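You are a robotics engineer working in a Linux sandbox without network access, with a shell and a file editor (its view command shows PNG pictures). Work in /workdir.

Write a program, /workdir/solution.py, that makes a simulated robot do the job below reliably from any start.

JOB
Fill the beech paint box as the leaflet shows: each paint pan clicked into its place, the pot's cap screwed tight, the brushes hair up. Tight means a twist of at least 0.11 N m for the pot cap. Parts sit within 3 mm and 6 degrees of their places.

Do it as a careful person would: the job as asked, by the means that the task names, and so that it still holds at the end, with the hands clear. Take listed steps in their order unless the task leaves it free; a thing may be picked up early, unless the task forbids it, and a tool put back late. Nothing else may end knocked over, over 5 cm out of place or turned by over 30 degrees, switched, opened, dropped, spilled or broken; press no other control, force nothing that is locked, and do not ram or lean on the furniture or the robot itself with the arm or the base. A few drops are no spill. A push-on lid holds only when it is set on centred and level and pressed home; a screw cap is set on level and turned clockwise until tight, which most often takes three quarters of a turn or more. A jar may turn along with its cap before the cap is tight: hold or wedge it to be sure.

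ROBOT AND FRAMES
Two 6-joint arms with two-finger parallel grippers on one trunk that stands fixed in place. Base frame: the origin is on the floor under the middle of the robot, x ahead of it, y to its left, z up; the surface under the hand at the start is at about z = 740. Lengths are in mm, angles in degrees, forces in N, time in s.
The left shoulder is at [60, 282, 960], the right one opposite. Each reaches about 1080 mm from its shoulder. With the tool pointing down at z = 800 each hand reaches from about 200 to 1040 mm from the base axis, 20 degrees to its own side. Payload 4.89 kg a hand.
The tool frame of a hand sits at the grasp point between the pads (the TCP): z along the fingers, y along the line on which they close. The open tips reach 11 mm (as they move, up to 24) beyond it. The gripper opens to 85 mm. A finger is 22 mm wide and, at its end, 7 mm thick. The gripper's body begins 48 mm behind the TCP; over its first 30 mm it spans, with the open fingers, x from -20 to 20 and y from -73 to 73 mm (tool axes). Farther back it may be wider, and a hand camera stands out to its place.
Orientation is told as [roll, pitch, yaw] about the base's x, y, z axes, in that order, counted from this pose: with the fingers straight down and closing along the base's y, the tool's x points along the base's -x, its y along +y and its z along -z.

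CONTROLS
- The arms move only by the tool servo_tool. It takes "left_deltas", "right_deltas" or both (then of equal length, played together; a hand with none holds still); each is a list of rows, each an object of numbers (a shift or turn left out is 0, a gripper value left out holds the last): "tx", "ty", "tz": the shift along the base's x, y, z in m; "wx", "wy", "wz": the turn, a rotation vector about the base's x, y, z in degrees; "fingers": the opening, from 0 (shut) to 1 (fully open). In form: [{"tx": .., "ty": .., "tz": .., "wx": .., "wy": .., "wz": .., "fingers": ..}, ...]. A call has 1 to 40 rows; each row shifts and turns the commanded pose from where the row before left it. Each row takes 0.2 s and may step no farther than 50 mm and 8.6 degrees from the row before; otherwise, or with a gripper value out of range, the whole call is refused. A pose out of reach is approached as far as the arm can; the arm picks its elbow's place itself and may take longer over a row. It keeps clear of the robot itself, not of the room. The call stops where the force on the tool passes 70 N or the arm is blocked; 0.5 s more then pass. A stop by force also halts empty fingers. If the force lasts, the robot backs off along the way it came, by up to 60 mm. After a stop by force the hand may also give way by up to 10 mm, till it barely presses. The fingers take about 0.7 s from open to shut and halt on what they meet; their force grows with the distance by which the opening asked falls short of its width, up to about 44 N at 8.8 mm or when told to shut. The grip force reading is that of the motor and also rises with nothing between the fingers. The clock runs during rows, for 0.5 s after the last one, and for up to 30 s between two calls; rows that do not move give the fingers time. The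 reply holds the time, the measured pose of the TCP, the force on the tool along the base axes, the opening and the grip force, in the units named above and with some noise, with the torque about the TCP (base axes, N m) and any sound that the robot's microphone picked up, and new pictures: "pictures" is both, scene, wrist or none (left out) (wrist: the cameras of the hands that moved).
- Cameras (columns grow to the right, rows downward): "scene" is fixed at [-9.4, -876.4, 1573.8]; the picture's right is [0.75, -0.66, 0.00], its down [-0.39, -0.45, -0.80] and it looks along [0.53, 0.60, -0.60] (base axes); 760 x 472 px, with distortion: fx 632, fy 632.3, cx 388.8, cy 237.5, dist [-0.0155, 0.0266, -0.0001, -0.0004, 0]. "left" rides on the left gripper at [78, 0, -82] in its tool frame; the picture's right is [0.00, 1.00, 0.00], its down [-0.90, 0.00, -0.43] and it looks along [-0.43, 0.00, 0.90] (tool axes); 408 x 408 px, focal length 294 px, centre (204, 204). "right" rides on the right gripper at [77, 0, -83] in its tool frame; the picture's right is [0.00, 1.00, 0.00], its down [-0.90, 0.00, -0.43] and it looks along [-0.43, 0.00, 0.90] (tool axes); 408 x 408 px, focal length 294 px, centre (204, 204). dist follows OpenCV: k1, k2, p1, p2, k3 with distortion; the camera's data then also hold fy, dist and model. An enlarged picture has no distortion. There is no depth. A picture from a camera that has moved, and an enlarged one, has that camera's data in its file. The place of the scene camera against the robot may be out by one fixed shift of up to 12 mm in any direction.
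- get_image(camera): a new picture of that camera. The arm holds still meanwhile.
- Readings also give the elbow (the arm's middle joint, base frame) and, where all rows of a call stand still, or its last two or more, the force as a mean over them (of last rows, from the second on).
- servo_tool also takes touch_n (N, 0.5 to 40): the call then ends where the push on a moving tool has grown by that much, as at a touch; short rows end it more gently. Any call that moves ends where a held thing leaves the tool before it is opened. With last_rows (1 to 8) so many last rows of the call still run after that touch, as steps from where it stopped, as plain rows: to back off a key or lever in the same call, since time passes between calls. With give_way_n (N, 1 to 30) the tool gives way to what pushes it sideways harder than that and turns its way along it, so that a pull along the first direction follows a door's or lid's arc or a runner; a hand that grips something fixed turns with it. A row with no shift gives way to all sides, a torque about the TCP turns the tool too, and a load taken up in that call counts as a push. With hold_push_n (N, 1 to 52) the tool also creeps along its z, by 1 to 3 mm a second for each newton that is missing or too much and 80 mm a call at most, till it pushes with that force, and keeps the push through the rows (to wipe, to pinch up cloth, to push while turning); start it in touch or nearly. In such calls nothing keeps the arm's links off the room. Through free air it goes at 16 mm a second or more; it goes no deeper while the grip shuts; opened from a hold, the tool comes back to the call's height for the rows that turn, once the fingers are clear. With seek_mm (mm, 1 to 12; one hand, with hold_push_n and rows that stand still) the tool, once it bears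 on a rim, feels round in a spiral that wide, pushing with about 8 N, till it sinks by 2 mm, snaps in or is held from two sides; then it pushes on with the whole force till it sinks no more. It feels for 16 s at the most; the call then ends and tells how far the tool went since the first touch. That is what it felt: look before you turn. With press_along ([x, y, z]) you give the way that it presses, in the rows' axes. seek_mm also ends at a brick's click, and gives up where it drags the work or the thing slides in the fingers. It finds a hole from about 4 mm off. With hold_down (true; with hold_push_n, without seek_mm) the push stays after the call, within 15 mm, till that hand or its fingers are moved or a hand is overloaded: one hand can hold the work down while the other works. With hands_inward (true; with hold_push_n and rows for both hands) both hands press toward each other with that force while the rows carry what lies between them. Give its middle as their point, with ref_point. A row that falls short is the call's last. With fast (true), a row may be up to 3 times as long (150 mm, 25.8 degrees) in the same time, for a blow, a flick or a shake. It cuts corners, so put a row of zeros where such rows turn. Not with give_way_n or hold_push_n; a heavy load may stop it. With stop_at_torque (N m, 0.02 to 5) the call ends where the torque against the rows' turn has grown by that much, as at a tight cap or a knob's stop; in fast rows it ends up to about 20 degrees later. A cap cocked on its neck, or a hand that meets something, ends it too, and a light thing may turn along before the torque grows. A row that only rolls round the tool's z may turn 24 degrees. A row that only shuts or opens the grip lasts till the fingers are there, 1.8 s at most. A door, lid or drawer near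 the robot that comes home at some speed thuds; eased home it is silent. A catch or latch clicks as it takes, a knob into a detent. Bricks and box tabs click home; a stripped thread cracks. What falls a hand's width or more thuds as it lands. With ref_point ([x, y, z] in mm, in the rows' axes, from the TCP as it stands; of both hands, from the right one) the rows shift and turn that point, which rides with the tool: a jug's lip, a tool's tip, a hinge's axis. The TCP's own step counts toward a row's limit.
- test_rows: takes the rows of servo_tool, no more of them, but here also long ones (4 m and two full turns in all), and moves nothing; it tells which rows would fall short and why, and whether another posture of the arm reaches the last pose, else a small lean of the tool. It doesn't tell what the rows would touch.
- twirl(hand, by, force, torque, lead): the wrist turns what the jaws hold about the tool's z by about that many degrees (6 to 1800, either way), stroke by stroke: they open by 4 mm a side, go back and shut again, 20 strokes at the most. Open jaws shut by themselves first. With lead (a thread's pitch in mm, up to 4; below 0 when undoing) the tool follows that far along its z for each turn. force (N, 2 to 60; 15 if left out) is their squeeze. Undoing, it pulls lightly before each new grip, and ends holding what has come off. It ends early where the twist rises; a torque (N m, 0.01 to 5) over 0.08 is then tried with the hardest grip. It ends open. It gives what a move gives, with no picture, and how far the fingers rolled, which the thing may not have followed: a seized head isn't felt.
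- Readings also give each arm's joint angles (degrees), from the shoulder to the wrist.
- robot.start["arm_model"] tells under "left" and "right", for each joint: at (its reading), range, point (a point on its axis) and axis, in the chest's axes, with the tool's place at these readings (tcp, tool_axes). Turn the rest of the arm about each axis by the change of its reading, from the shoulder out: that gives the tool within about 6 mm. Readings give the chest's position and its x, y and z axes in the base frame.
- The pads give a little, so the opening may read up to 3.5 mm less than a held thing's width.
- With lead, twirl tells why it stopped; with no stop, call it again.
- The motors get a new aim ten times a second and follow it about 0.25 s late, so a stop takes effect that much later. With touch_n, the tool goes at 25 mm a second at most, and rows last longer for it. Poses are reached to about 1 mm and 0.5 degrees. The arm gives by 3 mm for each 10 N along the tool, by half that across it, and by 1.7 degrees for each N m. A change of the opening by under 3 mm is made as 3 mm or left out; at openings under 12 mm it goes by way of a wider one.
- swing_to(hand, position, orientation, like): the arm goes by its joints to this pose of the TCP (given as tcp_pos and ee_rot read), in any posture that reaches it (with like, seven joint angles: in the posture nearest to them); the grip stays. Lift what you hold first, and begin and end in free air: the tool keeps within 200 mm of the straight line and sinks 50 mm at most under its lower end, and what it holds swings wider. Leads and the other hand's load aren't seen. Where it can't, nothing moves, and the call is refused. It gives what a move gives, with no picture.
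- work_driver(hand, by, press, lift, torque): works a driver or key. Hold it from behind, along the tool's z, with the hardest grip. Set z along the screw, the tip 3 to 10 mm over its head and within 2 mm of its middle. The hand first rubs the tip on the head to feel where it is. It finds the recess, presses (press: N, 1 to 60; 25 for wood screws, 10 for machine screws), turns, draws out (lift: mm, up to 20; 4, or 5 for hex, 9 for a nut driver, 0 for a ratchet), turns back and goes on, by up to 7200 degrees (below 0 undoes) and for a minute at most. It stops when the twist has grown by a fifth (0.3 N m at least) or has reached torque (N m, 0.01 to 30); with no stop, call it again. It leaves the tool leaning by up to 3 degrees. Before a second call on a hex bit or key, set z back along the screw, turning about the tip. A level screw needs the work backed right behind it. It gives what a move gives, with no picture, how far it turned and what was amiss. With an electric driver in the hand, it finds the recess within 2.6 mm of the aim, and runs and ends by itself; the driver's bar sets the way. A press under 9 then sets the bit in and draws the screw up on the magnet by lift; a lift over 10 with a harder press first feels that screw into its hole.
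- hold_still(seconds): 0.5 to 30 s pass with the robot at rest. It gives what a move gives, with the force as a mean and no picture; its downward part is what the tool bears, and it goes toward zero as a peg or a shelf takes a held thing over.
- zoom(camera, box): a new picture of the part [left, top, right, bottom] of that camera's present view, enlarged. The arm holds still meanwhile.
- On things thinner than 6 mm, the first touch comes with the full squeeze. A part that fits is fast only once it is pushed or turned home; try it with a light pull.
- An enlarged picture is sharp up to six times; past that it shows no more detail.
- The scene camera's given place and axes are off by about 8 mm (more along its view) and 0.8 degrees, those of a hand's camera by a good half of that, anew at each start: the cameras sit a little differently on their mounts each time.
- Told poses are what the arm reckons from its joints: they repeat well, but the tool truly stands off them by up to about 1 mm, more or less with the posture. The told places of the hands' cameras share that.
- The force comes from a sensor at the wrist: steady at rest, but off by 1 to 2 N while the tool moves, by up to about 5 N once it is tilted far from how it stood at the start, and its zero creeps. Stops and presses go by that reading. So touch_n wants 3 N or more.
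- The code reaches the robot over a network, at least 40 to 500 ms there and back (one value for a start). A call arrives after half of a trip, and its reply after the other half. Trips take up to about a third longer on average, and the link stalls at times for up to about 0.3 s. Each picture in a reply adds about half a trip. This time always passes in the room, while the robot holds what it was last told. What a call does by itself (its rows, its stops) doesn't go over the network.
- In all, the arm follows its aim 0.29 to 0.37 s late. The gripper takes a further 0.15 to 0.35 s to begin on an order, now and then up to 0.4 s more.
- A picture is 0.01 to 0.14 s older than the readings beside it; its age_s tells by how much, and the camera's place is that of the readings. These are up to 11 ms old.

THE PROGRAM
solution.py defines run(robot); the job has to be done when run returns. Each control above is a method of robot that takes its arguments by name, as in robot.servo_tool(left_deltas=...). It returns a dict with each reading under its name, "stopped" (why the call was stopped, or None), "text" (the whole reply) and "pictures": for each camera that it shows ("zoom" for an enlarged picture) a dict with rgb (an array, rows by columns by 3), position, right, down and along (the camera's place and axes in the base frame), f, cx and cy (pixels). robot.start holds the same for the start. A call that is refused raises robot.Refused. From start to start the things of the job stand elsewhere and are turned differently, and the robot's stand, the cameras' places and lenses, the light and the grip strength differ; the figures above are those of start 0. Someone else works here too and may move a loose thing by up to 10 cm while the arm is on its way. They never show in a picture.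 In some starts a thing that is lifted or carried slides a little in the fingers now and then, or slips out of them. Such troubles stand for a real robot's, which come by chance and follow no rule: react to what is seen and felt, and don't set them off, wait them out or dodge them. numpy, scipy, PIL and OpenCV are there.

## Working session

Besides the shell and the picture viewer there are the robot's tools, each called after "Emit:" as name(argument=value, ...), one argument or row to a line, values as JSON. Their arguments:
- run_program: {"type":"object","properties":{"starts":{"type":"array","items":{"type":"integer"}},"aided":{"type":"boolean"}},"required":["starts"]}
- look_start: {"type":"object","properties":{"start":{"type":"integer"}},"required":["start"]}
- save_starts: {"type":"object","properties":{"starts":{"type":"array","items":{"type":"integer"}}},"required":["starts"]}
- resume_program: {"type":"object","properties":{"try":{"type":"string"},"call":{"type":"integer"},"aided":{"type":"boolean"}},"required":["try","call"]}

Start 0 reads:
clock: 0.0
left_tcp_pos: [545.6, 287.2, 1013.6]
left_ee_rot: [0.0, 0.0, 0.0]
left_wrist_force: [0.0, 0.0, 0.0]
left_moment: [0.0, 0.0, 0.0]
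left_finger_gap: 85.1
left_grip_force: 0.1
left_joint angles: [-0.2, 2.0, 0.0, 107.2, 109.2, 90.0, -0.2]
left_elbow: [74.9, 413.0, 1385.0]
right_tcp_pos: [591.5, -138.6, 1036.2]
right_ee_rot: [0.2, 0.0, 0.0]
right_wrist_force: [0.0, 0.0, 0.0]
right_moment: [0.0, 0.0, 0.0]
right_finger_gap: 85.1
right_grip_force: 0.1
right_joint angles: [15.0, 14.4, 0.0, 89.4, 103.8, 89.8, 15.0]
right_elbow: [160.0, -386.1, 1372.1]
chest position: [-0.0, -0.1, 960.1]
chest axes: [[1.0, 0.0, 0.0], [0.0, 1.0, 0.0], [0.0, 0.0, 1.0]]
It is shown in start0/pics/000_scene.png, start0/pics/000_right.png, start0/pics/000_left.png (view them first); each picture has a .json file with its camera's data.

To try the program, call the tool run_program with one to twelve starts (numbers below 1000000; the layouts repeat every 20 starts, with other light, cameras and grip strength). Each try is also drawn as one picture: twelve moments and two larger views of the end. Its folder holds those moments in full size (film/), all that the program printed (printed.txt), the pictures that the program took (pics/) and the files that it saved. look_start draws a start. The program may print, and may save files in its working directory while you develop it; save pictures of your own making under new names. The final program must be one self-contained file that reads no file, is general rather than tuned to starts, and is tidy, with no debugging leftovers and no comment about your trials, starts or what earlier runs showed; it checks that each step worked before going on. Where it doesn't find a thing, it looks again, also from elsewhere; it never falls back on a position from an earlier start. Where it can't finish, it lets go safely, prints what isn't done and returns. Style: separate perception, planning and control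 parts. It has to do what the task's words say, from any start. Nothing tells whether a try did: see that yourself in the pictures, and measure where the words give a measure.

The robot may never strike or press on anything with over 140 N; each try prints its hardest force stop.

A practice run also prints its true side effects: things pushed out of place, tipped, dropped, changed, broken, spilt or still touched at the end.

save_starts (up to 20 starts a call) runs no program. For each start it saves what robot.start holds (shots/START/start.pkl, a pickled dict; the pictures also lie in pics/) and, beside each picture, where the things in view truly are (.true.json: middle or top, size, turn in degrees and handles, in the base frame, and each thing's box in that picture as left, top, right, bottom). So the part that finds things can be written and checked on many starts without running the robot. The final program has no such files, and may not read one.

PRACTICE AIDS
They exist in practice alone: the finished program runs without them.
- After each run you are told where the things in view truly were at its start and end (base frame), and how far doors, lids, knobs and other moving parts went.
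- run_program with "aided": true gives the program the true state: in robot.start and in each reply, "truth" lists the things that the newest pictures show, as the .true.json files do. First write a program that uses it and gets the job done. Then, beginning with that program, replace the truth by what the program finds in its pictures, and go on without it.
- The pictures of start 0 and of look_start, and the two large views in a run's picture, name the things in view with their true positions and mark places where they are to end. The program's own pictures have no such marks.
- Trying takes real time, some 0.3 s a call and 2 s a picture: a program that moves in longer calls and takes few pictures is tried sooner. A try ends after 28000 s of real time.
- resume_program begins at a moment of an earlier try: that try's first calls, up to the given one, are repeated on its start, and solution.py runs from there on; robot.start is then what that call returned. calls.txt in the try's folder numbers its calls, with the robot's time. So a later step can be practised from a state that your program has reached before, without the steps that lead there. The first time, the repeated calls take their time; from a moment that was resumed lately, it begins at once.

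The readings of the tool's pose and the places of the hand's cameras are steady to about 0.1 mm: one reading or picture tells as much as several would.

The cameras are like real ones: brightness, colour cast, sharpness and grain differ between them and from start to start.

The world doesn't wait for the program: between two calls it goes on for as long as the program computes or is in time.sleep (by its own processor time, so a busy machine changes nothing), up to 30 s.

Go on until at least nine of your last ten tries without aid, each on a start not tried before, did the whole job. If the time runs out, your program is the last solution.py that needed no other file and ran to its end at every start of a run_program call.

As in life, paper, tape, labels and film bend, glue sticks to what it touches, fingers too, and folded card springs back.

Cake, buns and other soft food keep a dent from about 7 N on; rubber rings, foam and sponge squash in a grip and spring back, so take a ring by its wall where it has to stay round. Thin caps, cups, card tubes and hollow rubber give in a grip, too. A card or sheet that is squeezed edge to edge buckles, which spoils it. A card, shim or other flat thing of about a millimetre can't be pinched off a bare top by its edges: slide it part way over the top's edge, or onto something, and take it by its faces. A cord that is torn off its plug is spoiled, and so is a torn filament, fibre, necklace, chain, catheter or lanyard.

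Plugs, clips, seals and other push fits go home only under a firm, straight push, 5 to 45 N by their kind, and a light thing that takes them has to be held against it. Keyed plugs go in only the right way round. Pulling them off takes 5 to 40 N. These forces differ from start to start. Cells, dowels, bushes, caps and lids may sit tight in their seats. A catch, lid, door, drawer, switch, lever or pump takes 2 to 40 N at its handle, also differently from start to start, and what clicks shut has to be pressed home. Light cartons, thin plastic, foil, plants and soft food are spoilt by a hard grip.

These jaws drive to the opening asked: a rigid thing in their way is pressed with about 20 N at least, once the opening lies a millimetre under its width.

```bash
cd /workdir; ls -laR . | head -50; cat start0/pics/*.json; nproc; free -g; python3 -V; python3 -c "import cv2, scipy, numpy; print(cv2.__version__, scipy.__version__, numpy.__version__)"
```

```text
.:
total 16
drwxr-xr-x  4 agent agent 4096 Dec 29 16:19 .
drwxr-xr-x 22 root  root  4096 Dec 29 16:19 ..
drwxr-xr-x  2 agent agent 4096 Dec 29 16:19 pics
drwxr-xr-x  3 agent agent 4096 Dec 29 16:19 start0

./pics:
total 8
drwxr-xr-x 2 agent agent 4096 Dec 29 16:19 .
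drwxr-xr-x 4 agent agent 4096 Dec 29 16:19 ..

./start0:
total 12
drwxr-xr-x 3 agent agent 4096 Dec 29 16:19 .
drwxr-xr-x 4 agent agent 4096 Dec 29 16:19 ..
drwxr-xr-x 2 agent agent 4096 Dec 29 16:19 pics

./start0/pics:
total 964
drwxr-xr-x 2 agent agent   4096 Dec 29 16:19 .
drwxr-xr-x 3 agent agent   4096 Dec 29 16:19 ..
-rw-r--r-- 1 agent agent    193 Jan  1  1970 000_left.json
-rw-r--r-- 1 agent agent 198052 Jan  1  1970 000_left.png
-rw-r--r-- 1 agent agent    193 Jan  1  1970 000_right.json
-rw-r--r-- 1 agent agent 199356 Jan  1  1970 000_right.png
-rw-r--r-- 1 agent agent    276 Jan  1  1970 000_scene.json
-rw-r--r-- 1 agent agent 562150 Jan  1  1970 000_scene.png
{"position": [467.5, 287.0, 1097.1], "right": [0.0001, 1.0, 0.0011], "down": [0.9025, -0.0005, 0.4308], "along": [0.4308, 0.0009, -0.9025], "f": 294.3, "cx": 204.0, "cy": 204.0, "age_s": 0.035}{"position": [515.1, -139.3, 1119.1], "right": [0.0003, 1.0, 0.0043], "down": [0.9027, -0.002, 0.4302], "along": [0.4302, 0.0038, -0.9027], "f": 294.3, "cx": 204.0, "cy": 204.0, "age_s": 0.025}{"position": [-9.4, -876.4, 1573.8], "right": [0.7502, -0.6612, 0.0], "down": [-0.3949, -0.4481, -0.8021], "along": [0.5303, 0.6017, -0.5972], "f": 632.0, "cx": 388.8, "cy": 237.5, "fy": 632.3, "dist": [-0.0155, 0.0266, -0.0001, -0.0004, 0], "model": "radial", "age_s": 0.069}2
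               total        used        free      shared  buff/cache   available
Mem:               3           0           3           0           0           3
Swap:              0           0           0
Python 3.13.15
4.12.0 1.16.1 2.3.5
```

View /workdir/start0/pics/000_scene.png

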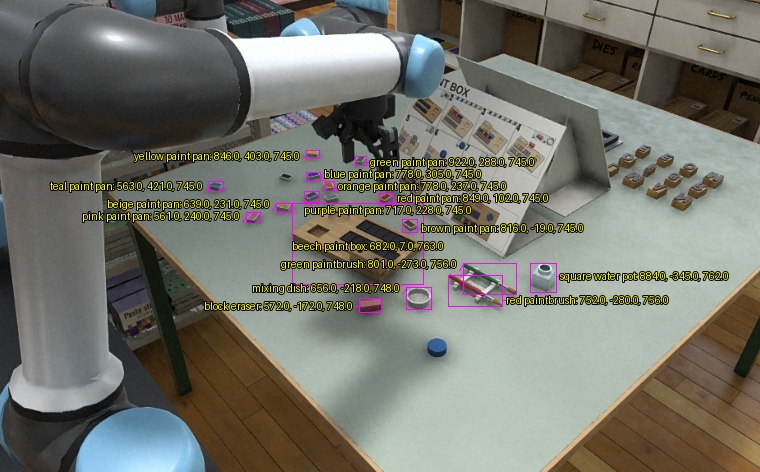

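View /workdir/start0/pics/000_right.png

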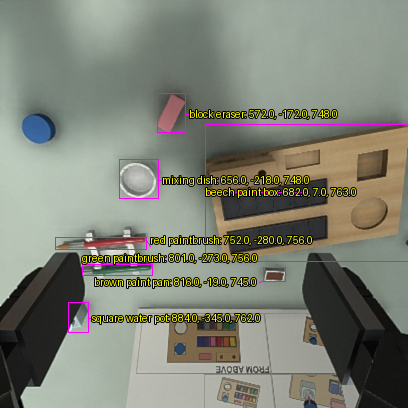

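View /workdir/start0/pics/000_left.png

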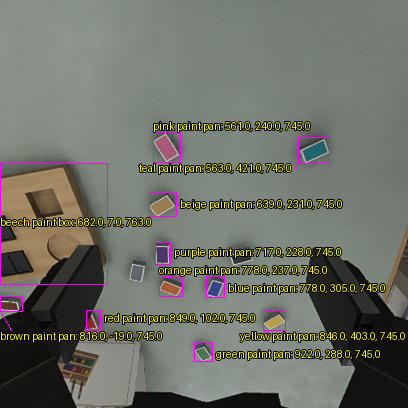

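Emit:
save_starts(
  starts=[0,1,2,3,4,5,6,7,8,9,10,11,12,13,14,15,16,17,18,19],
)

```text
shots/0: start.pkl, pics/000_scene.true.json, pics/000_right.true.json, pics/000_left.true.json
shots/1: start.pkl, pics/000_scene.true.json, pics/000_right.true.json, pics/000_left.true.json
shots/2: start.pkl, pics/000_scene.true.json, pics/000_right.true.json, pics/000_left.true.json
shots/3: start.pkl, pics/000_scene.true.json, pics/000_right.true.json, pics/000_left.true.json
shots/4: start.pkl, pics/000_scene.true.json, pics/000_right.true.json, pics/000_left.true.json
shots/5: start.pkl, pics/000_scene.true.json, pics/000_right.true.json, pics/000_left.true.json
shots/6: start.pkl, pics/000_scene.true.json, pics/000_right.true.json, pics/000_left.true.json
shots/7: start.pkl, pics/000_scene.true.json, pics/000_right.true.json, pics/000_left.true.json
shots/8: start.pkl, pics/000_scene.true.json, pics/000_right.true.json, pics/000_left.true.json
shots/9: start.pkl, pics/000_scene.true.json, pics/000_right.true.json, pics/000_left.true.json
shots/10: start.pkl, pics/000_scene.true.json, pics/000_right.true.json, pics/000_left.true.json
shots/11: start.pkl, pics/000_scene.true.json, pics/000_right.true.json, pics/000_left.true.json
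shots/12: start.pkl, pics/000_scene.true.json, pics/000_right.true.json, pics/000_left.true.json
shots/13: start.pkl, pics/000_scene.true.json, pics/000_right.true.json, pics/000_left.true.json
shots/14: start.pkl, pics/000_scene.true.json, pics/000_right.true.json, pics/000_left.true.json
shots/15: start.pkl, pics/000_scene.true.json, pics/000_right.true.json, pics/000_left.true.json
shots/16: start.pkl, pics/000_scene.true.json, pics/000_right.true.json, pics/000_left.true.json
shots/17: start.pkl, pics/000_scene.true.json, pics/000_right.true.json, pics/000_left.true.json
shots/18: start.pkl, pics/000_scene.true.json, pics/000_right.true.json, pics/000_left.true.json
shots/19: start.pkl, pics/000_scene.true.json, pics/000_right.true.json, pics/000_left.true.json
```

```bash
cd /workdir; ls -la shots/0 shots/0/pics; python3 -c "
import pickle,json
s=pickle.load(open('shots/0/start.pkl','rb'))
for k,v in s.items():
    if k=='pictures':
        for c,p in v.items(): print(c,{a:(b if a!='rgb' else b.shape) for a,b in p.items()})
    else: print(k,':',v)
"; cat shots/0/pics/000_scene.true.json; echo; cat shots/0/pics/000_right.true.json
```

```text
shots/0:
total 2044
drwxr-xr-x  3 agent agent    4096 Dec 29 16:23 .
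drwxr-xr-x 22 agent agent    4096 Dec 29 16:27 ..
drwxr-xr-x  2 agent agent    4096 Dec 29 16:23 pics
-rw-r--r--  1 agent agent 2079649 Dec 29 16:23 start.pkl

shots/0/pics:
total 960
drwxr-xr-x 2 agent agent   4096 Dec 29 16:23 .
drwxr-xr-x 3 agent agent   4096 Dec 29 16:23 ..
-rw-r--r-- 1 agent agent    193 Jan  1  1970 000_left.json
-rw-r--r-- 1 agent agent 188092 Jan  1  1970 000_left.png
-rw-r--r-- 1 agent agent   2656 Jan  1  1970 000_left.true.json
-rw-r--r-- 1 agent agent    193 Jan  1  1970 000_right.json
-rw-r--r-- 1 agent agent 194892 Jan  1  1970 000_right.png
-rw-r--r-- 1 agent agent   2541 Jan  1  1970 000_right.true.json
-rw-r--r-- 1 agent agent    276 Jan  1  1970 000_scene.json
-rw-r--r-- 1 agent agent 562723 Jan  1  1970 000_scene.png
-rw-r--r-- 1 agent agent   2807 Jan  1  1970 000_scene.true.json
stopped : None
text : clock: 0.0
left_tcp_pos: [545.6, 287.2, 1013.6]
left_ee_rot: [0.0, 0.0, 0.0]
left_wrist_force: [0.0, 0.0, 0.0]
left_moment: [0.0, 0.0, 0.0]
left_finger_gap: 85.1
left_grip_force: 0.1
left_joint angles: [-0.2, 2.0, 0.0, 107.2, 109.2, 90.0, -0.2]
left_elbow: [74.9, 413.0, 1385.0]
right_tcp_pos: [591.5, -138.6, 1036.2]
right_ee_rot: [0.2, 0.0, 0.0]
right_wrist_force: [0.0, 0.0, 0.0]
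right_moment: [0.0, 0.0, 0.0]
right_finger_gap: 85.1
right_grip_force: 0.1
right_joint angles: [15.0, 14.4, 0.0, 89.4, 103.8, 89.8, 15.0]
right_elbow: [160.0, -386.1, 1372.1]
chest position: [-0.0, -0.1, 960.1]
chest axes: [[1.0, 0.0, 0.0], [0.0, 1.0, 0.0], [0.0, 0.0, 1.0]]
clock : 0.0
left_tcp_pos : [545.6, 287.2, 1013.6]
left_ee_rot : [0.0, 0.0, 0.0]
left_wrist_force : [0.0, 0.0, 0.0]
left_moment : [0.0, 0.0, 0.0]
left_finger_gap : 85.1
left_grip_force : 0.1
left_joint angles : [-0.2, 2.0, 0.0, 107.2, 109.2, 90.0, -0.2]
left_elbow : [74.9, 413.0, 1385.0]
right_tcp_pos : [591.5, -138.6, 1036.2]
right_ee_rot : [0.2, 0.0, 0.0]
right_wrist_force : [0.0, 0.0, 0.0]
right_moment : [0.0, 0.0, 0.0]
right_finger_gap : 85.1
right_grip_force : 0.1
right_joint angles : [15.0, 14.4, 0.0, 89.4, 103.8, 89.8, 15.0]
right_elbow : [160.0, -386.1, 1372.1]
chest position : [-0.0, -0.1, 960.1]
chest axes : [[1.0, 0.0, 0.0], [0.0, 1.0, 0.0], [0.0, 0.0, 1.0]]
scene {'position': array([  -9.4, -876.4, 1573.8]), 'right': array([ 0.7502, -0.6612,  0.    ]), 'down': array([-0.3949, -0.4481, -0.8021]), 'along': array([ 0.5303,  0.6017, -0.5972]), 'f': 632.0, 'cx': 388.8, 'cy': 237.5, 'fy': 632.3, 'dist': array([-0.0155,  0.0266, -0.0001, -0.0004,  0.    ]), 'model': 'radial', 'age_s': 0.069, 'rgb': (472, 760, 3)}
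right {'position': array([ 515.1, -139.3, 1119.1]), 'right': array([3.0e-04, 1.0e+00, 4.3e-03]), 'down': array([ 0.9027, -0.002 ,  0.4302]), 'along': array([ 0.4302,  0.0038, -0.9027]), 'f': 294.3, 'cx': 204.0, 'cy': 204.0, 'age_s': 0.025, 'rgb': (408, 408, 3)}
left {'position': array([ 467.5,  287. , 1097.1]), 'right': array([1.0e-04, 1.0e+00, 1.1e-03]), 'down': array([ 9.025e-01, -5.000e-04,  4.308e-01]), 'along': array([ 4.308e-01,  9.000e-04, -9.025e-01]), 'f': 294.3, 'cx': 204.0, 'cy': 204.0, 'age_s': 0.035, 'rgb': (408, 408, 3)}
arm_model : {'left': {'at': [-0.17, 2.02, 0.0, 107.19, 109.2, 89.96, -0.17], 'range': [[-170.0, 170.0], [-95.0, 112.0], [0.0, 0.0], [2.0, 164.0], [-66.0, 273.0], [-170.0, 170.0], [-175.0, 175.0]], 'point': [[60.0, 420.0, 0.0], [60.4, 282.0, 0.0], [60.4, 282.0, 0.0], [75.0, 413.0, 424.7], [445.2, 414.1, 295.7], [445.6, 287.1, 295.7], [545.5, 287.4, 195.7]], 'axis': [[0.0, 0.0, -1.0], [-0.0029, 1.0, 0.0], [0.0, 0.0, 0.0], [-0.0029, 1.0, 0.0], [0.0029, -1.0, 0.0], [1.0, 0.0029, -0.0002], [0.0002, 0.0006, 1.0]], 'slides': [False, False, False, False, False, False, False], 'tcp': [545.5, 287.3, 53.6], 'tool_axes': [[-1.0, 0.0, 0.0002], [0.0, 1.0, -0.0006], [-0.0002, -0.0006, -1.0]]}, 'right': {'at': [14.96, 14.37, 0.0, 89.41, 103.79, 89.84, 14.98], 'range': [[-170.0, 170.0], [-95.0, 112.0], [0.0, 0.0], [2.0, 164.0], [-66.0, 273.0], [-170.0, 170.0], [-175.0, 175.0]], 'point': [[60.0, -420.0, 0.0], [24.4, -286.7, 0.0], [24.4, -286.7, 0.0], [160.1, -386.0, 411.7], [527.9, -287.7, 318.3], [495.1, -165.0, 318.3], [591.7, -138.9, 218.3]], 'axis': [[0.0, 0.0, 1.0], [-0.2582, 0.9661, 0.0], [0.0, 0.0, 0.0], [-0.2582, 0.9661, 0.0], [0.2582, -0.9661, 0.0], [-0.9661, -0.2582, 0.0], [-0.0007, 0.0028, -1.0]], 'slides': [False, False, False, False, False, False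, False], 'tcp': [591.6, -138.5, 76.2], 'tool_axes': [[-1.0, 0.0004, 0.0007], [0.0004, 1.0, 0.0028], [-0.0007, 0.0028, -1.0]]}}
{"time_s": 0.0, "things": [{"name": "beech paint box", "centre": [682.0, 7.0, 763.0], "size": [250.0, 153.0, 46.0], "yaw": 101.0, "tilt": 0, "foot_top_z": [740.0, 786.0], "box": [292, 203, 423, 284]}, {"name": "red paintbrush", "centre": [752.0, -280.0, 756.0], "size": [9.0, 9.0, 131.0], "yaw": -176.0, "tilt": 90, "foot_top_z": [751.0, 762.0], "box": [448, 275, 502, 306]}, {"name": "green paintbrush", "centre": [801.0, -273.0, 756.0], "size": [9.0, 9.0, 128.0], "yaw": 8.0, "tilt": 90, "foot_top_z": [751.0, 762.0], "box": [463, 263, 516, 294]}, {"name": "mixing dish", "centre": [656.0, -218.0, 748.0], "size": [48.0, 48.0, 17.0], "yaw": -136.0, "tilt": 0, "foot_top_z": [740.0, 757.0], "box": [406, 287, 431, 309]}, {"name": "square water pot", "centre": [884.0, -345.0, 762.0], "size": [36.0, 36.0, 44.0], "yaw": 105.0, "tilt": 0, "foot_top_z": [740.0, 784.0], "box": [530, 263, 556, 292]}, {"name": "block eraser", "centre": [572.0, -172.0, 748.0], "size": [42.0, 18.0, 16.0], "yaw": 151.0, "tilt": 0, "foot_top_z": [740.0, 756.0], "box": [359, 298, 381, 312]}, {"name": "yellow paint pan", "centre": [846.0, 403.0, 745.0], "size": [19.0, 30.0, 10.0], "yaw": 40.0, "tilt": 0, "foot_top_z": [740.0, 750.0], "box": [306, 150, 319, 158]}, {"name": "orange paint pan", "centre": [778.0, 237.0, 745.0], "size": [19.0, 30.0, 10.0], "yaw": 154.0, "tilt": 0, "foot_top_z": [740.0, 750.0], "box": [325, 181, 334, 191]}, {"name": "red paint pan", "centre": [849.0, 102.0, 745.0], "size": [19.0, 30.0, 10.0], "yaw": 100.0, "tilt": 0, "foot_top_z": [740.0, 750.0], "box": [379, 193, 393, 204]}, {"name": "pink paint pan", "centre": [561.0, 240.0, 745.0], "size": [19.0, 30.0, 10.0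], "yaw": 120.0, "tilt": 0, "foot_top_z": [740.0, 750.0], "box": [246, 212, 260, 223]}, {"name": "purple paint pan", "centre": [717.0, 228.0, 745.0], "size": [19.0, 30.0, 10.0], "yaw": -91.0, "tilt": 0, "foot_top_z": [740.0, 750.0], "box": [304, 191, 319, 202]}, {"name": "blue paint pan", "centre": [778.0, 305.0, 745.0], "size": [19.0, 30.0, 10.0], "yaw": -109.0, "tilt": 0, "foot_top_z": [740.0, 750.0], "box": [306, 172, 320, 181]}, {"name": "teal paint pan", "centre": [563.0, 421.0, 745.0], "size": [19.0, 30.0, 10.0], "yaw": -152.0, "tilt": 0, "foot_top_z": [740.0, 750.0], "box": [209, 181, 223, 191]}, {"name": "green paint pan", "centre": [922.0, 288.0, 745.0], "size": [19.0, 30.0, 10.0], "yaw": 117.0, "tilt": 0, "foot_top_z": [740.0, 750.0], "box": [355, 156, 366, 165]}, {"name": "beige paint pan", "centre": [639.0, 231.0, 745.0], "size": [19.0, 30.0, 10.0], "yaw": 33.0, "tilt": 0, "foot_top_z": [740.0, 750.0], "box": [276, 203, 291, 212]}, {"name": "brown paint pan", "centre": [816.0, -19.0, 745.0], "size": [19.0, 30.0, 10.0], "yaw": -4.0, "tilt": 0, "foot_top_z": [740.0, 750.0], "box": [402, 219, 417, 232]}]}
{"time_s": 0.0, "things": [{"name": "beech paint box", "centre": [682.0, 7.0, 763.0], "size": [250.0, 153.0, 46.0], "yaw": 101.0, "tilt": 0, "foot_top_z": [740.0, 786.0], "box": [205, 124, 408, 261]}, {"name": "red paintbrush", "centre": [752.0, -280.0, 756.0], "size": [9.0, 9.0, 131.0], "yaw": -176.0, "tilt": 90, "foot_top_z": [751.0, 762.0], "box": [55, 237, 146, 249]}, {"name": "green paintbrush", "centre": [801.0, -273.0, 756.0], "size": [9.0, 9.0, 128.0], "yaw": 8.0, "tilt": 90, "foot_top_z": [751.0, 762.0], "box": [82, 264, 152, 275]}, {"name": "mixing dish", "centre": [656.0, -218.0, 748.0], "size": [48.0, 48.0, 17.0], "yaw": -136.0, "tilt": 0, "foot_top_z":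 [740.0, 757.0], "box": [119, 159, 158, 198]}, {"name": "square water pot", "centre": [884.0, -345.0, 762.0], "size": [36.0, 36.0, 44.0], "yaw": 105.0, "tilt": 0, "foot_top_z": [740.0, 784.0], "box": [68, 302, 88, 332]}, {"name": "block eraser", "centre": [572.0, -172.0, 748.0], "size": [42.0, 18.0, 16.0], "yaw": 151.0, "tilt": 0, "foot_top_z": [740.0, 756.0], "box": [157, 93, 185, 132]}, {"name": "yellow paint pan", "centre": [846.0, 403.0, 745.0], "size": [19.0, 30.0, 10.0], "yaw": 40.0, "tilt": 0, "foot_top_z": [740.0, 750.0]}, {"name": "orange paint pan", "centre": [778.0, 237.0, 745.0], "size": [19.0, 30.0, 10.0], "yaw": 154.0, "tilt": 0, "foot_top_z": [740.0, 750.0]}, {"name": "red paint pan", "centre": [849.0, 102.0, 745.0], "size": [19.0, 30.0, 10.0], "yaw": 100.0, "tilt": 0, "foot_top_z": [740.0, 750.0]}, {"name": "pink paint pan", "centre": [561.0, 240.0, 745.0], "size": [19.0, 30.0, 10.0], "yaw": 120.0, "tilt": 0, "foot_top_z": [740.0, 750.0]}, {"name": "purple paint pan", "centre": [717.0, 228.0, 745.0], "size": [19.0, 30.0, 10.0], "yaw": -91.0, "tilt": 0, "foot_top_z": [740.0, 750.0]}, {"name": "blue paint pan", "centre": [778.0, 305.0, 745.0], "size": [19.0, 30.0, 10.0], "yaw": -109.0, "tilt": 0, "foot_top_z": [740.0, 750.0]}, {"name": "teal paint pan", "centre": [563.0, 421.0, 745.0], "size": [19.0, 30.0, 10.0], "yaw": -152.0, "tilt": 0, "foot_top_z": [740.0, 750.0]}, {"name": "green paint pan", "centre": [922.0, 288.0, 745.0], "size": [19.0, 30.0, 10.0], "yaw": 117.0, "tilt": 0, "foot_top_z": [740.0, 750.0]}, {"name": "beige paint pan", "centre": [639.0, 231.0, 745.0], "size": [19.0, 30.0, 10.0], "yaw": 33.0, "tilt": 0, "foot_top_z": [740.0, 750.0]}, {"name": "brown paint pan", "centre": [816.0, -19.0, 745.0], "size": [19.0, 30.0, 10.0], "yaw": -4.0, "tilt":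 0, "foot_top_z": [740.0, 750.0], "box": [263, 267, 285, 281]}]}
```

```bash
cd /workdir; mkdir -p viz; python3 -c "
from PIL import Image
import json
for k in range(0,20,4):
    W=Image.new('RGB',(760+816,472*4))
    for i in range(4):
        s=k+i
        W.paste(Image.open(f'shots/{s}/pics/000_scene.png'),(0,472*i))
        W.paste(Image.open(f'shots/{s}/pics/000_right.png'),(760,472*i))
        W.paste(Image.open(f'shots/{s}/pics/000_left.png'),(760+408,472*i))
    W.save(f'viz/starts{k}.png')
for s in range(20):
    d={}
    for c in ['scene','left','right']:
        for t in json.load(open(f'shots/{s}/pics/000_{c}.true.json'))['things']:
            d[t['name']]=t
    print('---',s)
    for n,t in d.items(): print('  ',n,t['centre'],t['size'],t['yaw'],t['tilt'], {k:v for k,v in t.items() if k not in ('name','centre','size','yaw','tilt','box','foot_top_z')} or '')
" > viz/truths.txt; head -120 viz/truths.txt
```

```text
--- 0
   beech paint box [682.0, 7.0, 763.0] [250.0, 153.0, 46.0] 101.0 0 
   red paintbrush [752.0, -280.0, 756.0] [9.0, 9.0, 131.0] -176.0 90 
   green paintbrush [801.0, -273.0, 756.0] [9.0, 9.0, 128.0] 8.0 90 
   mixing dish [656.0, -218.0, 748.0] [48.0, 48.0, 17.0] -136.0 0 
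   square water pot [884.0, -345.0, 762.0] [36.0, 36.0, 44.0] 105.0 0 
   block eraser [572.0, -172.0, 748.0] [42.0, 18.0, 16.0] 151.0 0 
   yellow paint pan [846.0, 403.0, 745.0] [19.0, 30.0, 10.0] 40.0 0 
   orange paint pan [778.0, 237.0, 745.0] [19.0, 30.0, 10.0] 154.0 0 
   red paint pan [849.0, 102.0, 745.0] [19.0, 30.0, 10.0] 100.0 0 
   pink paint pan [561.0, 240.0, 745.0] [19.0, 30.0, 10.0] 120.0 0 
   purple paint pan [717.0, 228.0, 745.0] [19.0, 30.0, 10.0] -91.0 0 
   blue paint pan [778.0, 305.0, 745.0] [19.0, 30.0, 10.0] -109.0 0 
   teal paint pan [563.0, 421.0, 745.0] [19.0, 30.0, 10.0] -152.0 0 
   green paint pan [922.0, 288.0, 745.0] [19.0, 30.0, 10.0] 117.0 0 
   beige paint pan [639.0, 231.0, 745.0] [19.0, 30.0, 10.0] 33.0 0 
   brown paint pan [816.0, -19.0, 745.0] [19.0, 30.0, 10.0] -4.0 0 
--- 1
   beech paint box [682.0, -60.0, 763.0] [250.0, 153.0, 46.0] -89.0 0 
   red paintbrush [690.0, -356.0, 756.0] [9.0, 9.0, 131.0] -157.0 90 
   green paintbrush [734.0, -334.0, 756.0] [9.0, 9.0, 128.0] 27.0 90 
   mixing dish [569.0, -272.0, 748.0] [48.0, 48.0, 17.0] 158.0 0 
   square water pot [582.0, -357.0, 762.0] [36.0, 36.0, 44.0] 91.0 0 
   block eraser [699.0, -518.0, 748.0] [42.0, 18.0, 16.0] 75.0 0 
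   yellow paint pan [785.0, 401.0, 745.0] [19.0, 30.0, 10.0] 142.0 0 
   orange paint pan [721.0, 360.0, 745.0] [19.0, 30.0, 10.0] -139.0 0 
   red paint pan [722.0, 225.0, 745.0] [19.0, 30.0, 10.0] -90.0 0 
   pink paint pan [938.0, 156.0, 745.0] [19.0, 30.0, 10.0] -111.0 0 
   purple paint pan [551.0, 241.0, 745.0] [19.0, 30.0, 10.0] 113.0 0 
   blue paint pan [660.0, -247.0, 745.0] [19.0, 30.0, 10.0] 90.0 0 
   teal paint pan [655.0, 101.0, 745.0] [19.0, 30.0, 10.0] -86.0 0 
   green paint pan [453.0, 83.0, 745.0] [19.0, 30.0, 10.0] -141.0 0 
   beige paint pan [712.0, 125.0, 745.0] [19.0, 30.0, 10.0] -29.0 0 
   brown paint pan [724.0, -242.0, 745.0] [19.0, 30.0, 10.0] -73.0 0 
--- 2
   beech paint box [583.0, 57.0, 763.0] [250.0, 153.0, 46.0] -162.0 0 
   red paintbrush [596.0, -200.0, 756.0] [9.0, 9.0, 131.0] -174.0 90 
   green paintbrush [644.0, -192.0, 756.0] [9.0, 9.0, 128.0] 10.0 90 
   mixing dish [480.0, -111.0, 748.0] [48.0, 48.0, 17.0] -148.0 0 
   square water pot [661.0, -347.0, 762.0] [36.0, 36.0, 44.0] 152.0 0 
   block eraser [436.0, -226.0, 748.0] [42.0, 18.0, 16.0] 78.0 0 
   yellow paint pan [686.0, 272.0, 745.0] [19.0, 30.0, 10.0] -110.0 0 
   orange paint pan [733.0, 361.0, 745.0] [19.0, 30.0, 10.0] -62.0 0 
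   red paint pan [527.0, 477.0, 745.0] [19.0, 30.0, 10.0] 101.0 0 
   pink paint pan [694.0, -93.0, 745.0] [19.0, 30.0, 10.0] 143.0 0 
   purple paint pan [627.0, 206.0, 745.0] [19.0, 30.0, 10.0] -71.0 0 
   blue paint pan [538.0, 252.0, 745.0] [19.0, 30.0, 10.0] 121.0 0 
   teal paint pan [646.0, 377.0, 745.0] [19.0, 30.0, 10.0] 84.0 0 
   green paint pan [587.0, 341.0, 745.0] [19.0, 30.0, 10.0] -110.0 0 
   beige paint pan [545.0, 198.0, 745.0] [19.0, 30.0, 10.0] 99.0 0 
   brown paint pan [855.0, 239.0, 745.0] [19.0, 30.0, 10.0] -116.0 0 
--- 3
   beech paint box [587.0, 30.0, 763.0] [250.0, 153.0, 46.0] -90.0 0 
   red paintbrush [554.0, -182.0, 756.0] [9.0, 9.0, 131.0] 173.0 90 
   green paintbrush [603.0, -185.0, 756.0] [9.0, 9.0, 128.0] -2.0 90 
   mixing dish [669.0, -236.0, 748.0] [48.0, 48.0, 17.0] -160.0 0 
   square water pot [372.0, -1.0, 762.0] [36.0, 36.0, 44.0] -134.0 0 
   block eraser [470.0, -181.0, 748.0] [42.0, 18.0, 16.0] 107.0 0 
   yellow paint pan [595.0, 217.0, 745.0] [19.0, 30.0, 10.0] -110.0 0 
   orange paint pan [519.0, 508.0, 745.0] [19.0, 30.0, 10.0] -167.0 0 
   red paint pan [471.0, 145.0, 745.0] [19.0, 30.0, 10.0] 48.0 0 
   pink paint pan [400.0, 282.0, 745.0] [19.0, 30.0, 10.0] -154.0 0 
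   purple paint pan [609.0, 442.0, 745.0] [19.0, 30.0, 10.0] -51.0 0 
   blue paint pan [555.0, 433.0, 745.0] [19.0, 30.0, 10.0] 136.0 0 
   teal paint pan [658.0, 358.0, 745.0] [19.0, 30.0, 10.0] -148.0 0 
   green paint pan [690.0, 128.0, 745.0] [19.0, 30.0, 10.0] -172.0 0 
   beige paint pan [646.0, 218.0, 745.0] [19.0, 30.0, 10.0] 3.0 0 
   brown paint pan [779.0, 361.0, 745.0] [19.0, 30.0, 10.0] -132.0 0 
--- 4
   beech paint box [458.0, 16.0, 763.0] [250.0, 153.0, 46.0] -16.0 0 
   red paintbrush [524.0, -232.0, 756.0] [9.0, 9.0, 131.0] 177.0 90 
   green paintbrush [572.0, -231.0, 756.0] [9.0, 9.0, 128.0] 1.0 90 
   mixing dish [440.0, -148.0, 748.0] [48.0, 48.0, 17.0] 131.0 0 
   square water pot [425.0, -226.0, 762.0] [36.0, 36.0, 44.0] 17.0 0 
   block eraser [529.0, -413.0, 748.0] [42.0, 18.0, 16.0] -22.0 0 
   yellow paint pan [639.0, 433.0, 745.0] [19.0, 30.0, 10.0] -120.0 0 
   orange paint pan [524.0, 170.0, 745.0] [19.0, 30.0, 10.0] 52.0 0 
   red paint pan [581.0, 515.0, 745.0] [19.0, 30.0, 10.0] -16.0 0 
   pink paint pan [680.0, 255.0, 745.0] [19.0, 30.0, 10.0] 175.0 0 
   purple paint pan [582.0, 468.0, 745.0] [19.0, 30.0, 10.0] 102.0 0 
   blue paint pan [579.0, 184.0, 745.0] [19.0, 30.0, 10.0] -115.0 0 
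   teal paint pan [640.0, -3.0, 745.0] [19.0, 30.0, 10.0] 10.0 0 
   green paint pan [472.0, 225.0, 745.0] [19.0, 30.0, 10.0] -134.0 0 
   beige paint pan [743.0, 236.0, 745.0] [19.0, 30.0, 10.0] 66.0 0 
   brown paint pan [818.0, 263.0, 745.0] [19.0, 30.0, 10.0] 121.0 0 
--- 5
   beech paint box [517.0, -25.0, 763.0] [250.0, 153.0, 46.0] -64.0 0 
   red paintbrush [549.0, -299.0, 756.0] [9.0, 9.0, 131.0] -162.0 90 
   green paintbrush [594.0, -281.0, 756.0] [9.0, 9.0, 128.0] 22.0 90 
   mixing dish [642.0, -423.0, 748.0] [48.0, 48.0, 17.0] 171.0 0 
   square water pot [700.0, -326.0, 762.0] [36.0, 36.0, 44.0] 79.0 0 
   block eraser [400.0, -231.0, 748.0] [42.0, 18.0, 16.0] 134.0 0 
   yellow paint pan [676.0, 173.0, 745.0] [19.0, 30.0, 10.0] 16.0 0 
   orange paint pan [677.0, 70.0, 745.0] [19.0, 30.0, 10.0] -83.0 0 
   red paint pan [790.0, 322.0, 745.0] [19.0, 30.0, 10.0] -161.0 0 
   pink paint pan [636.0, 385.0, 745.0] [19.0, 30.0, 10.0] 106.0 0 
   purple paint pan [365.0, 296.0, 745.0] [19.0, 30.0, 10.0] -116.0 0 
   blue paint pan [574.0, 199.0, 745.0] [19.0, 30.0, 10.0] 109.0 0 
   teal paint pan [499.0, 215.0, 745.0] [19.0, 30.0, 10.0] 69.0 0 
   green paint pan [352.0, 88.0, 745.0] [19.0, 30.0, 10.0] -134.0 0 
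   beige paint pan [828.0, 218.0, 745.0] [19.0, 30.0, 10.0] 156.0 0 
   brown paint pan [582.0, 367.0, 745.0] [19.0, 30.0, 10.0] 128.0 0 
--- 6
   beech paint box [429.0, 57.0, 763.0] [250.0, 153.0, 46.0] 179.0 0 
   red paintbrush [524.0, -135.0, 756.0] [9.0, 9.0, 131.0] 155.0 90 
   green paintbrush [569.0, -153.0, 756.0] [9.0, 9.0, 128.0] -21.0 90 
   mixing dish [426.0, -257.0, 748.0] [48.0, 48.0, 17.0] 99.0 0 
   square water pot [656.0, -21.0, 762.0] [36.0, 36.0, 44.0] -23.0 0 
   block eraser [652.0, -253.0, 748.0] [42.0, 18.0, 16.0] 25.0 0 
   yellow paint pan [559.0, 179.0, 745.0] [19.0, 30.0, 10.0] -99.0 0 
   orange paint pan [436.0, 202.0, 745.0] [19.0, 30.0, 10.0] -84.0 0 
   red paint pan [456.0, 508.0, 745.0] [19.0, 30.0, 10.0] 53.0 0 
   pink paint pan [459.0, 338.0, 745.0] [19.0, 30.0, 10.0] -24.0 0 
   purple paint pan [511.0, 207.0, 745.0] [19.0, 30.0, 10.0] -91.0 0 
   blue paint pan [623.0, 462.0, 745.0] [19.0, 30.0, 10.0] -144.0 0 
   teal paint pan [642.0, 325.0, 745.0] [19.0, 30.0, 10.0] 100.0 0 
   green paint pan [697.0, 289.0, 745.0] [19.0, 30.0, 10.0] 126.0 0 
   beige paint pan [798.0, 534.0, 745.0] [19.0, 30.0, 10.0] 17.0 0 
   brown paint pan [562.0, 269.0, 745.0] [19.0, 30.0, 10.0] 36.0 0 
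--- 7
```

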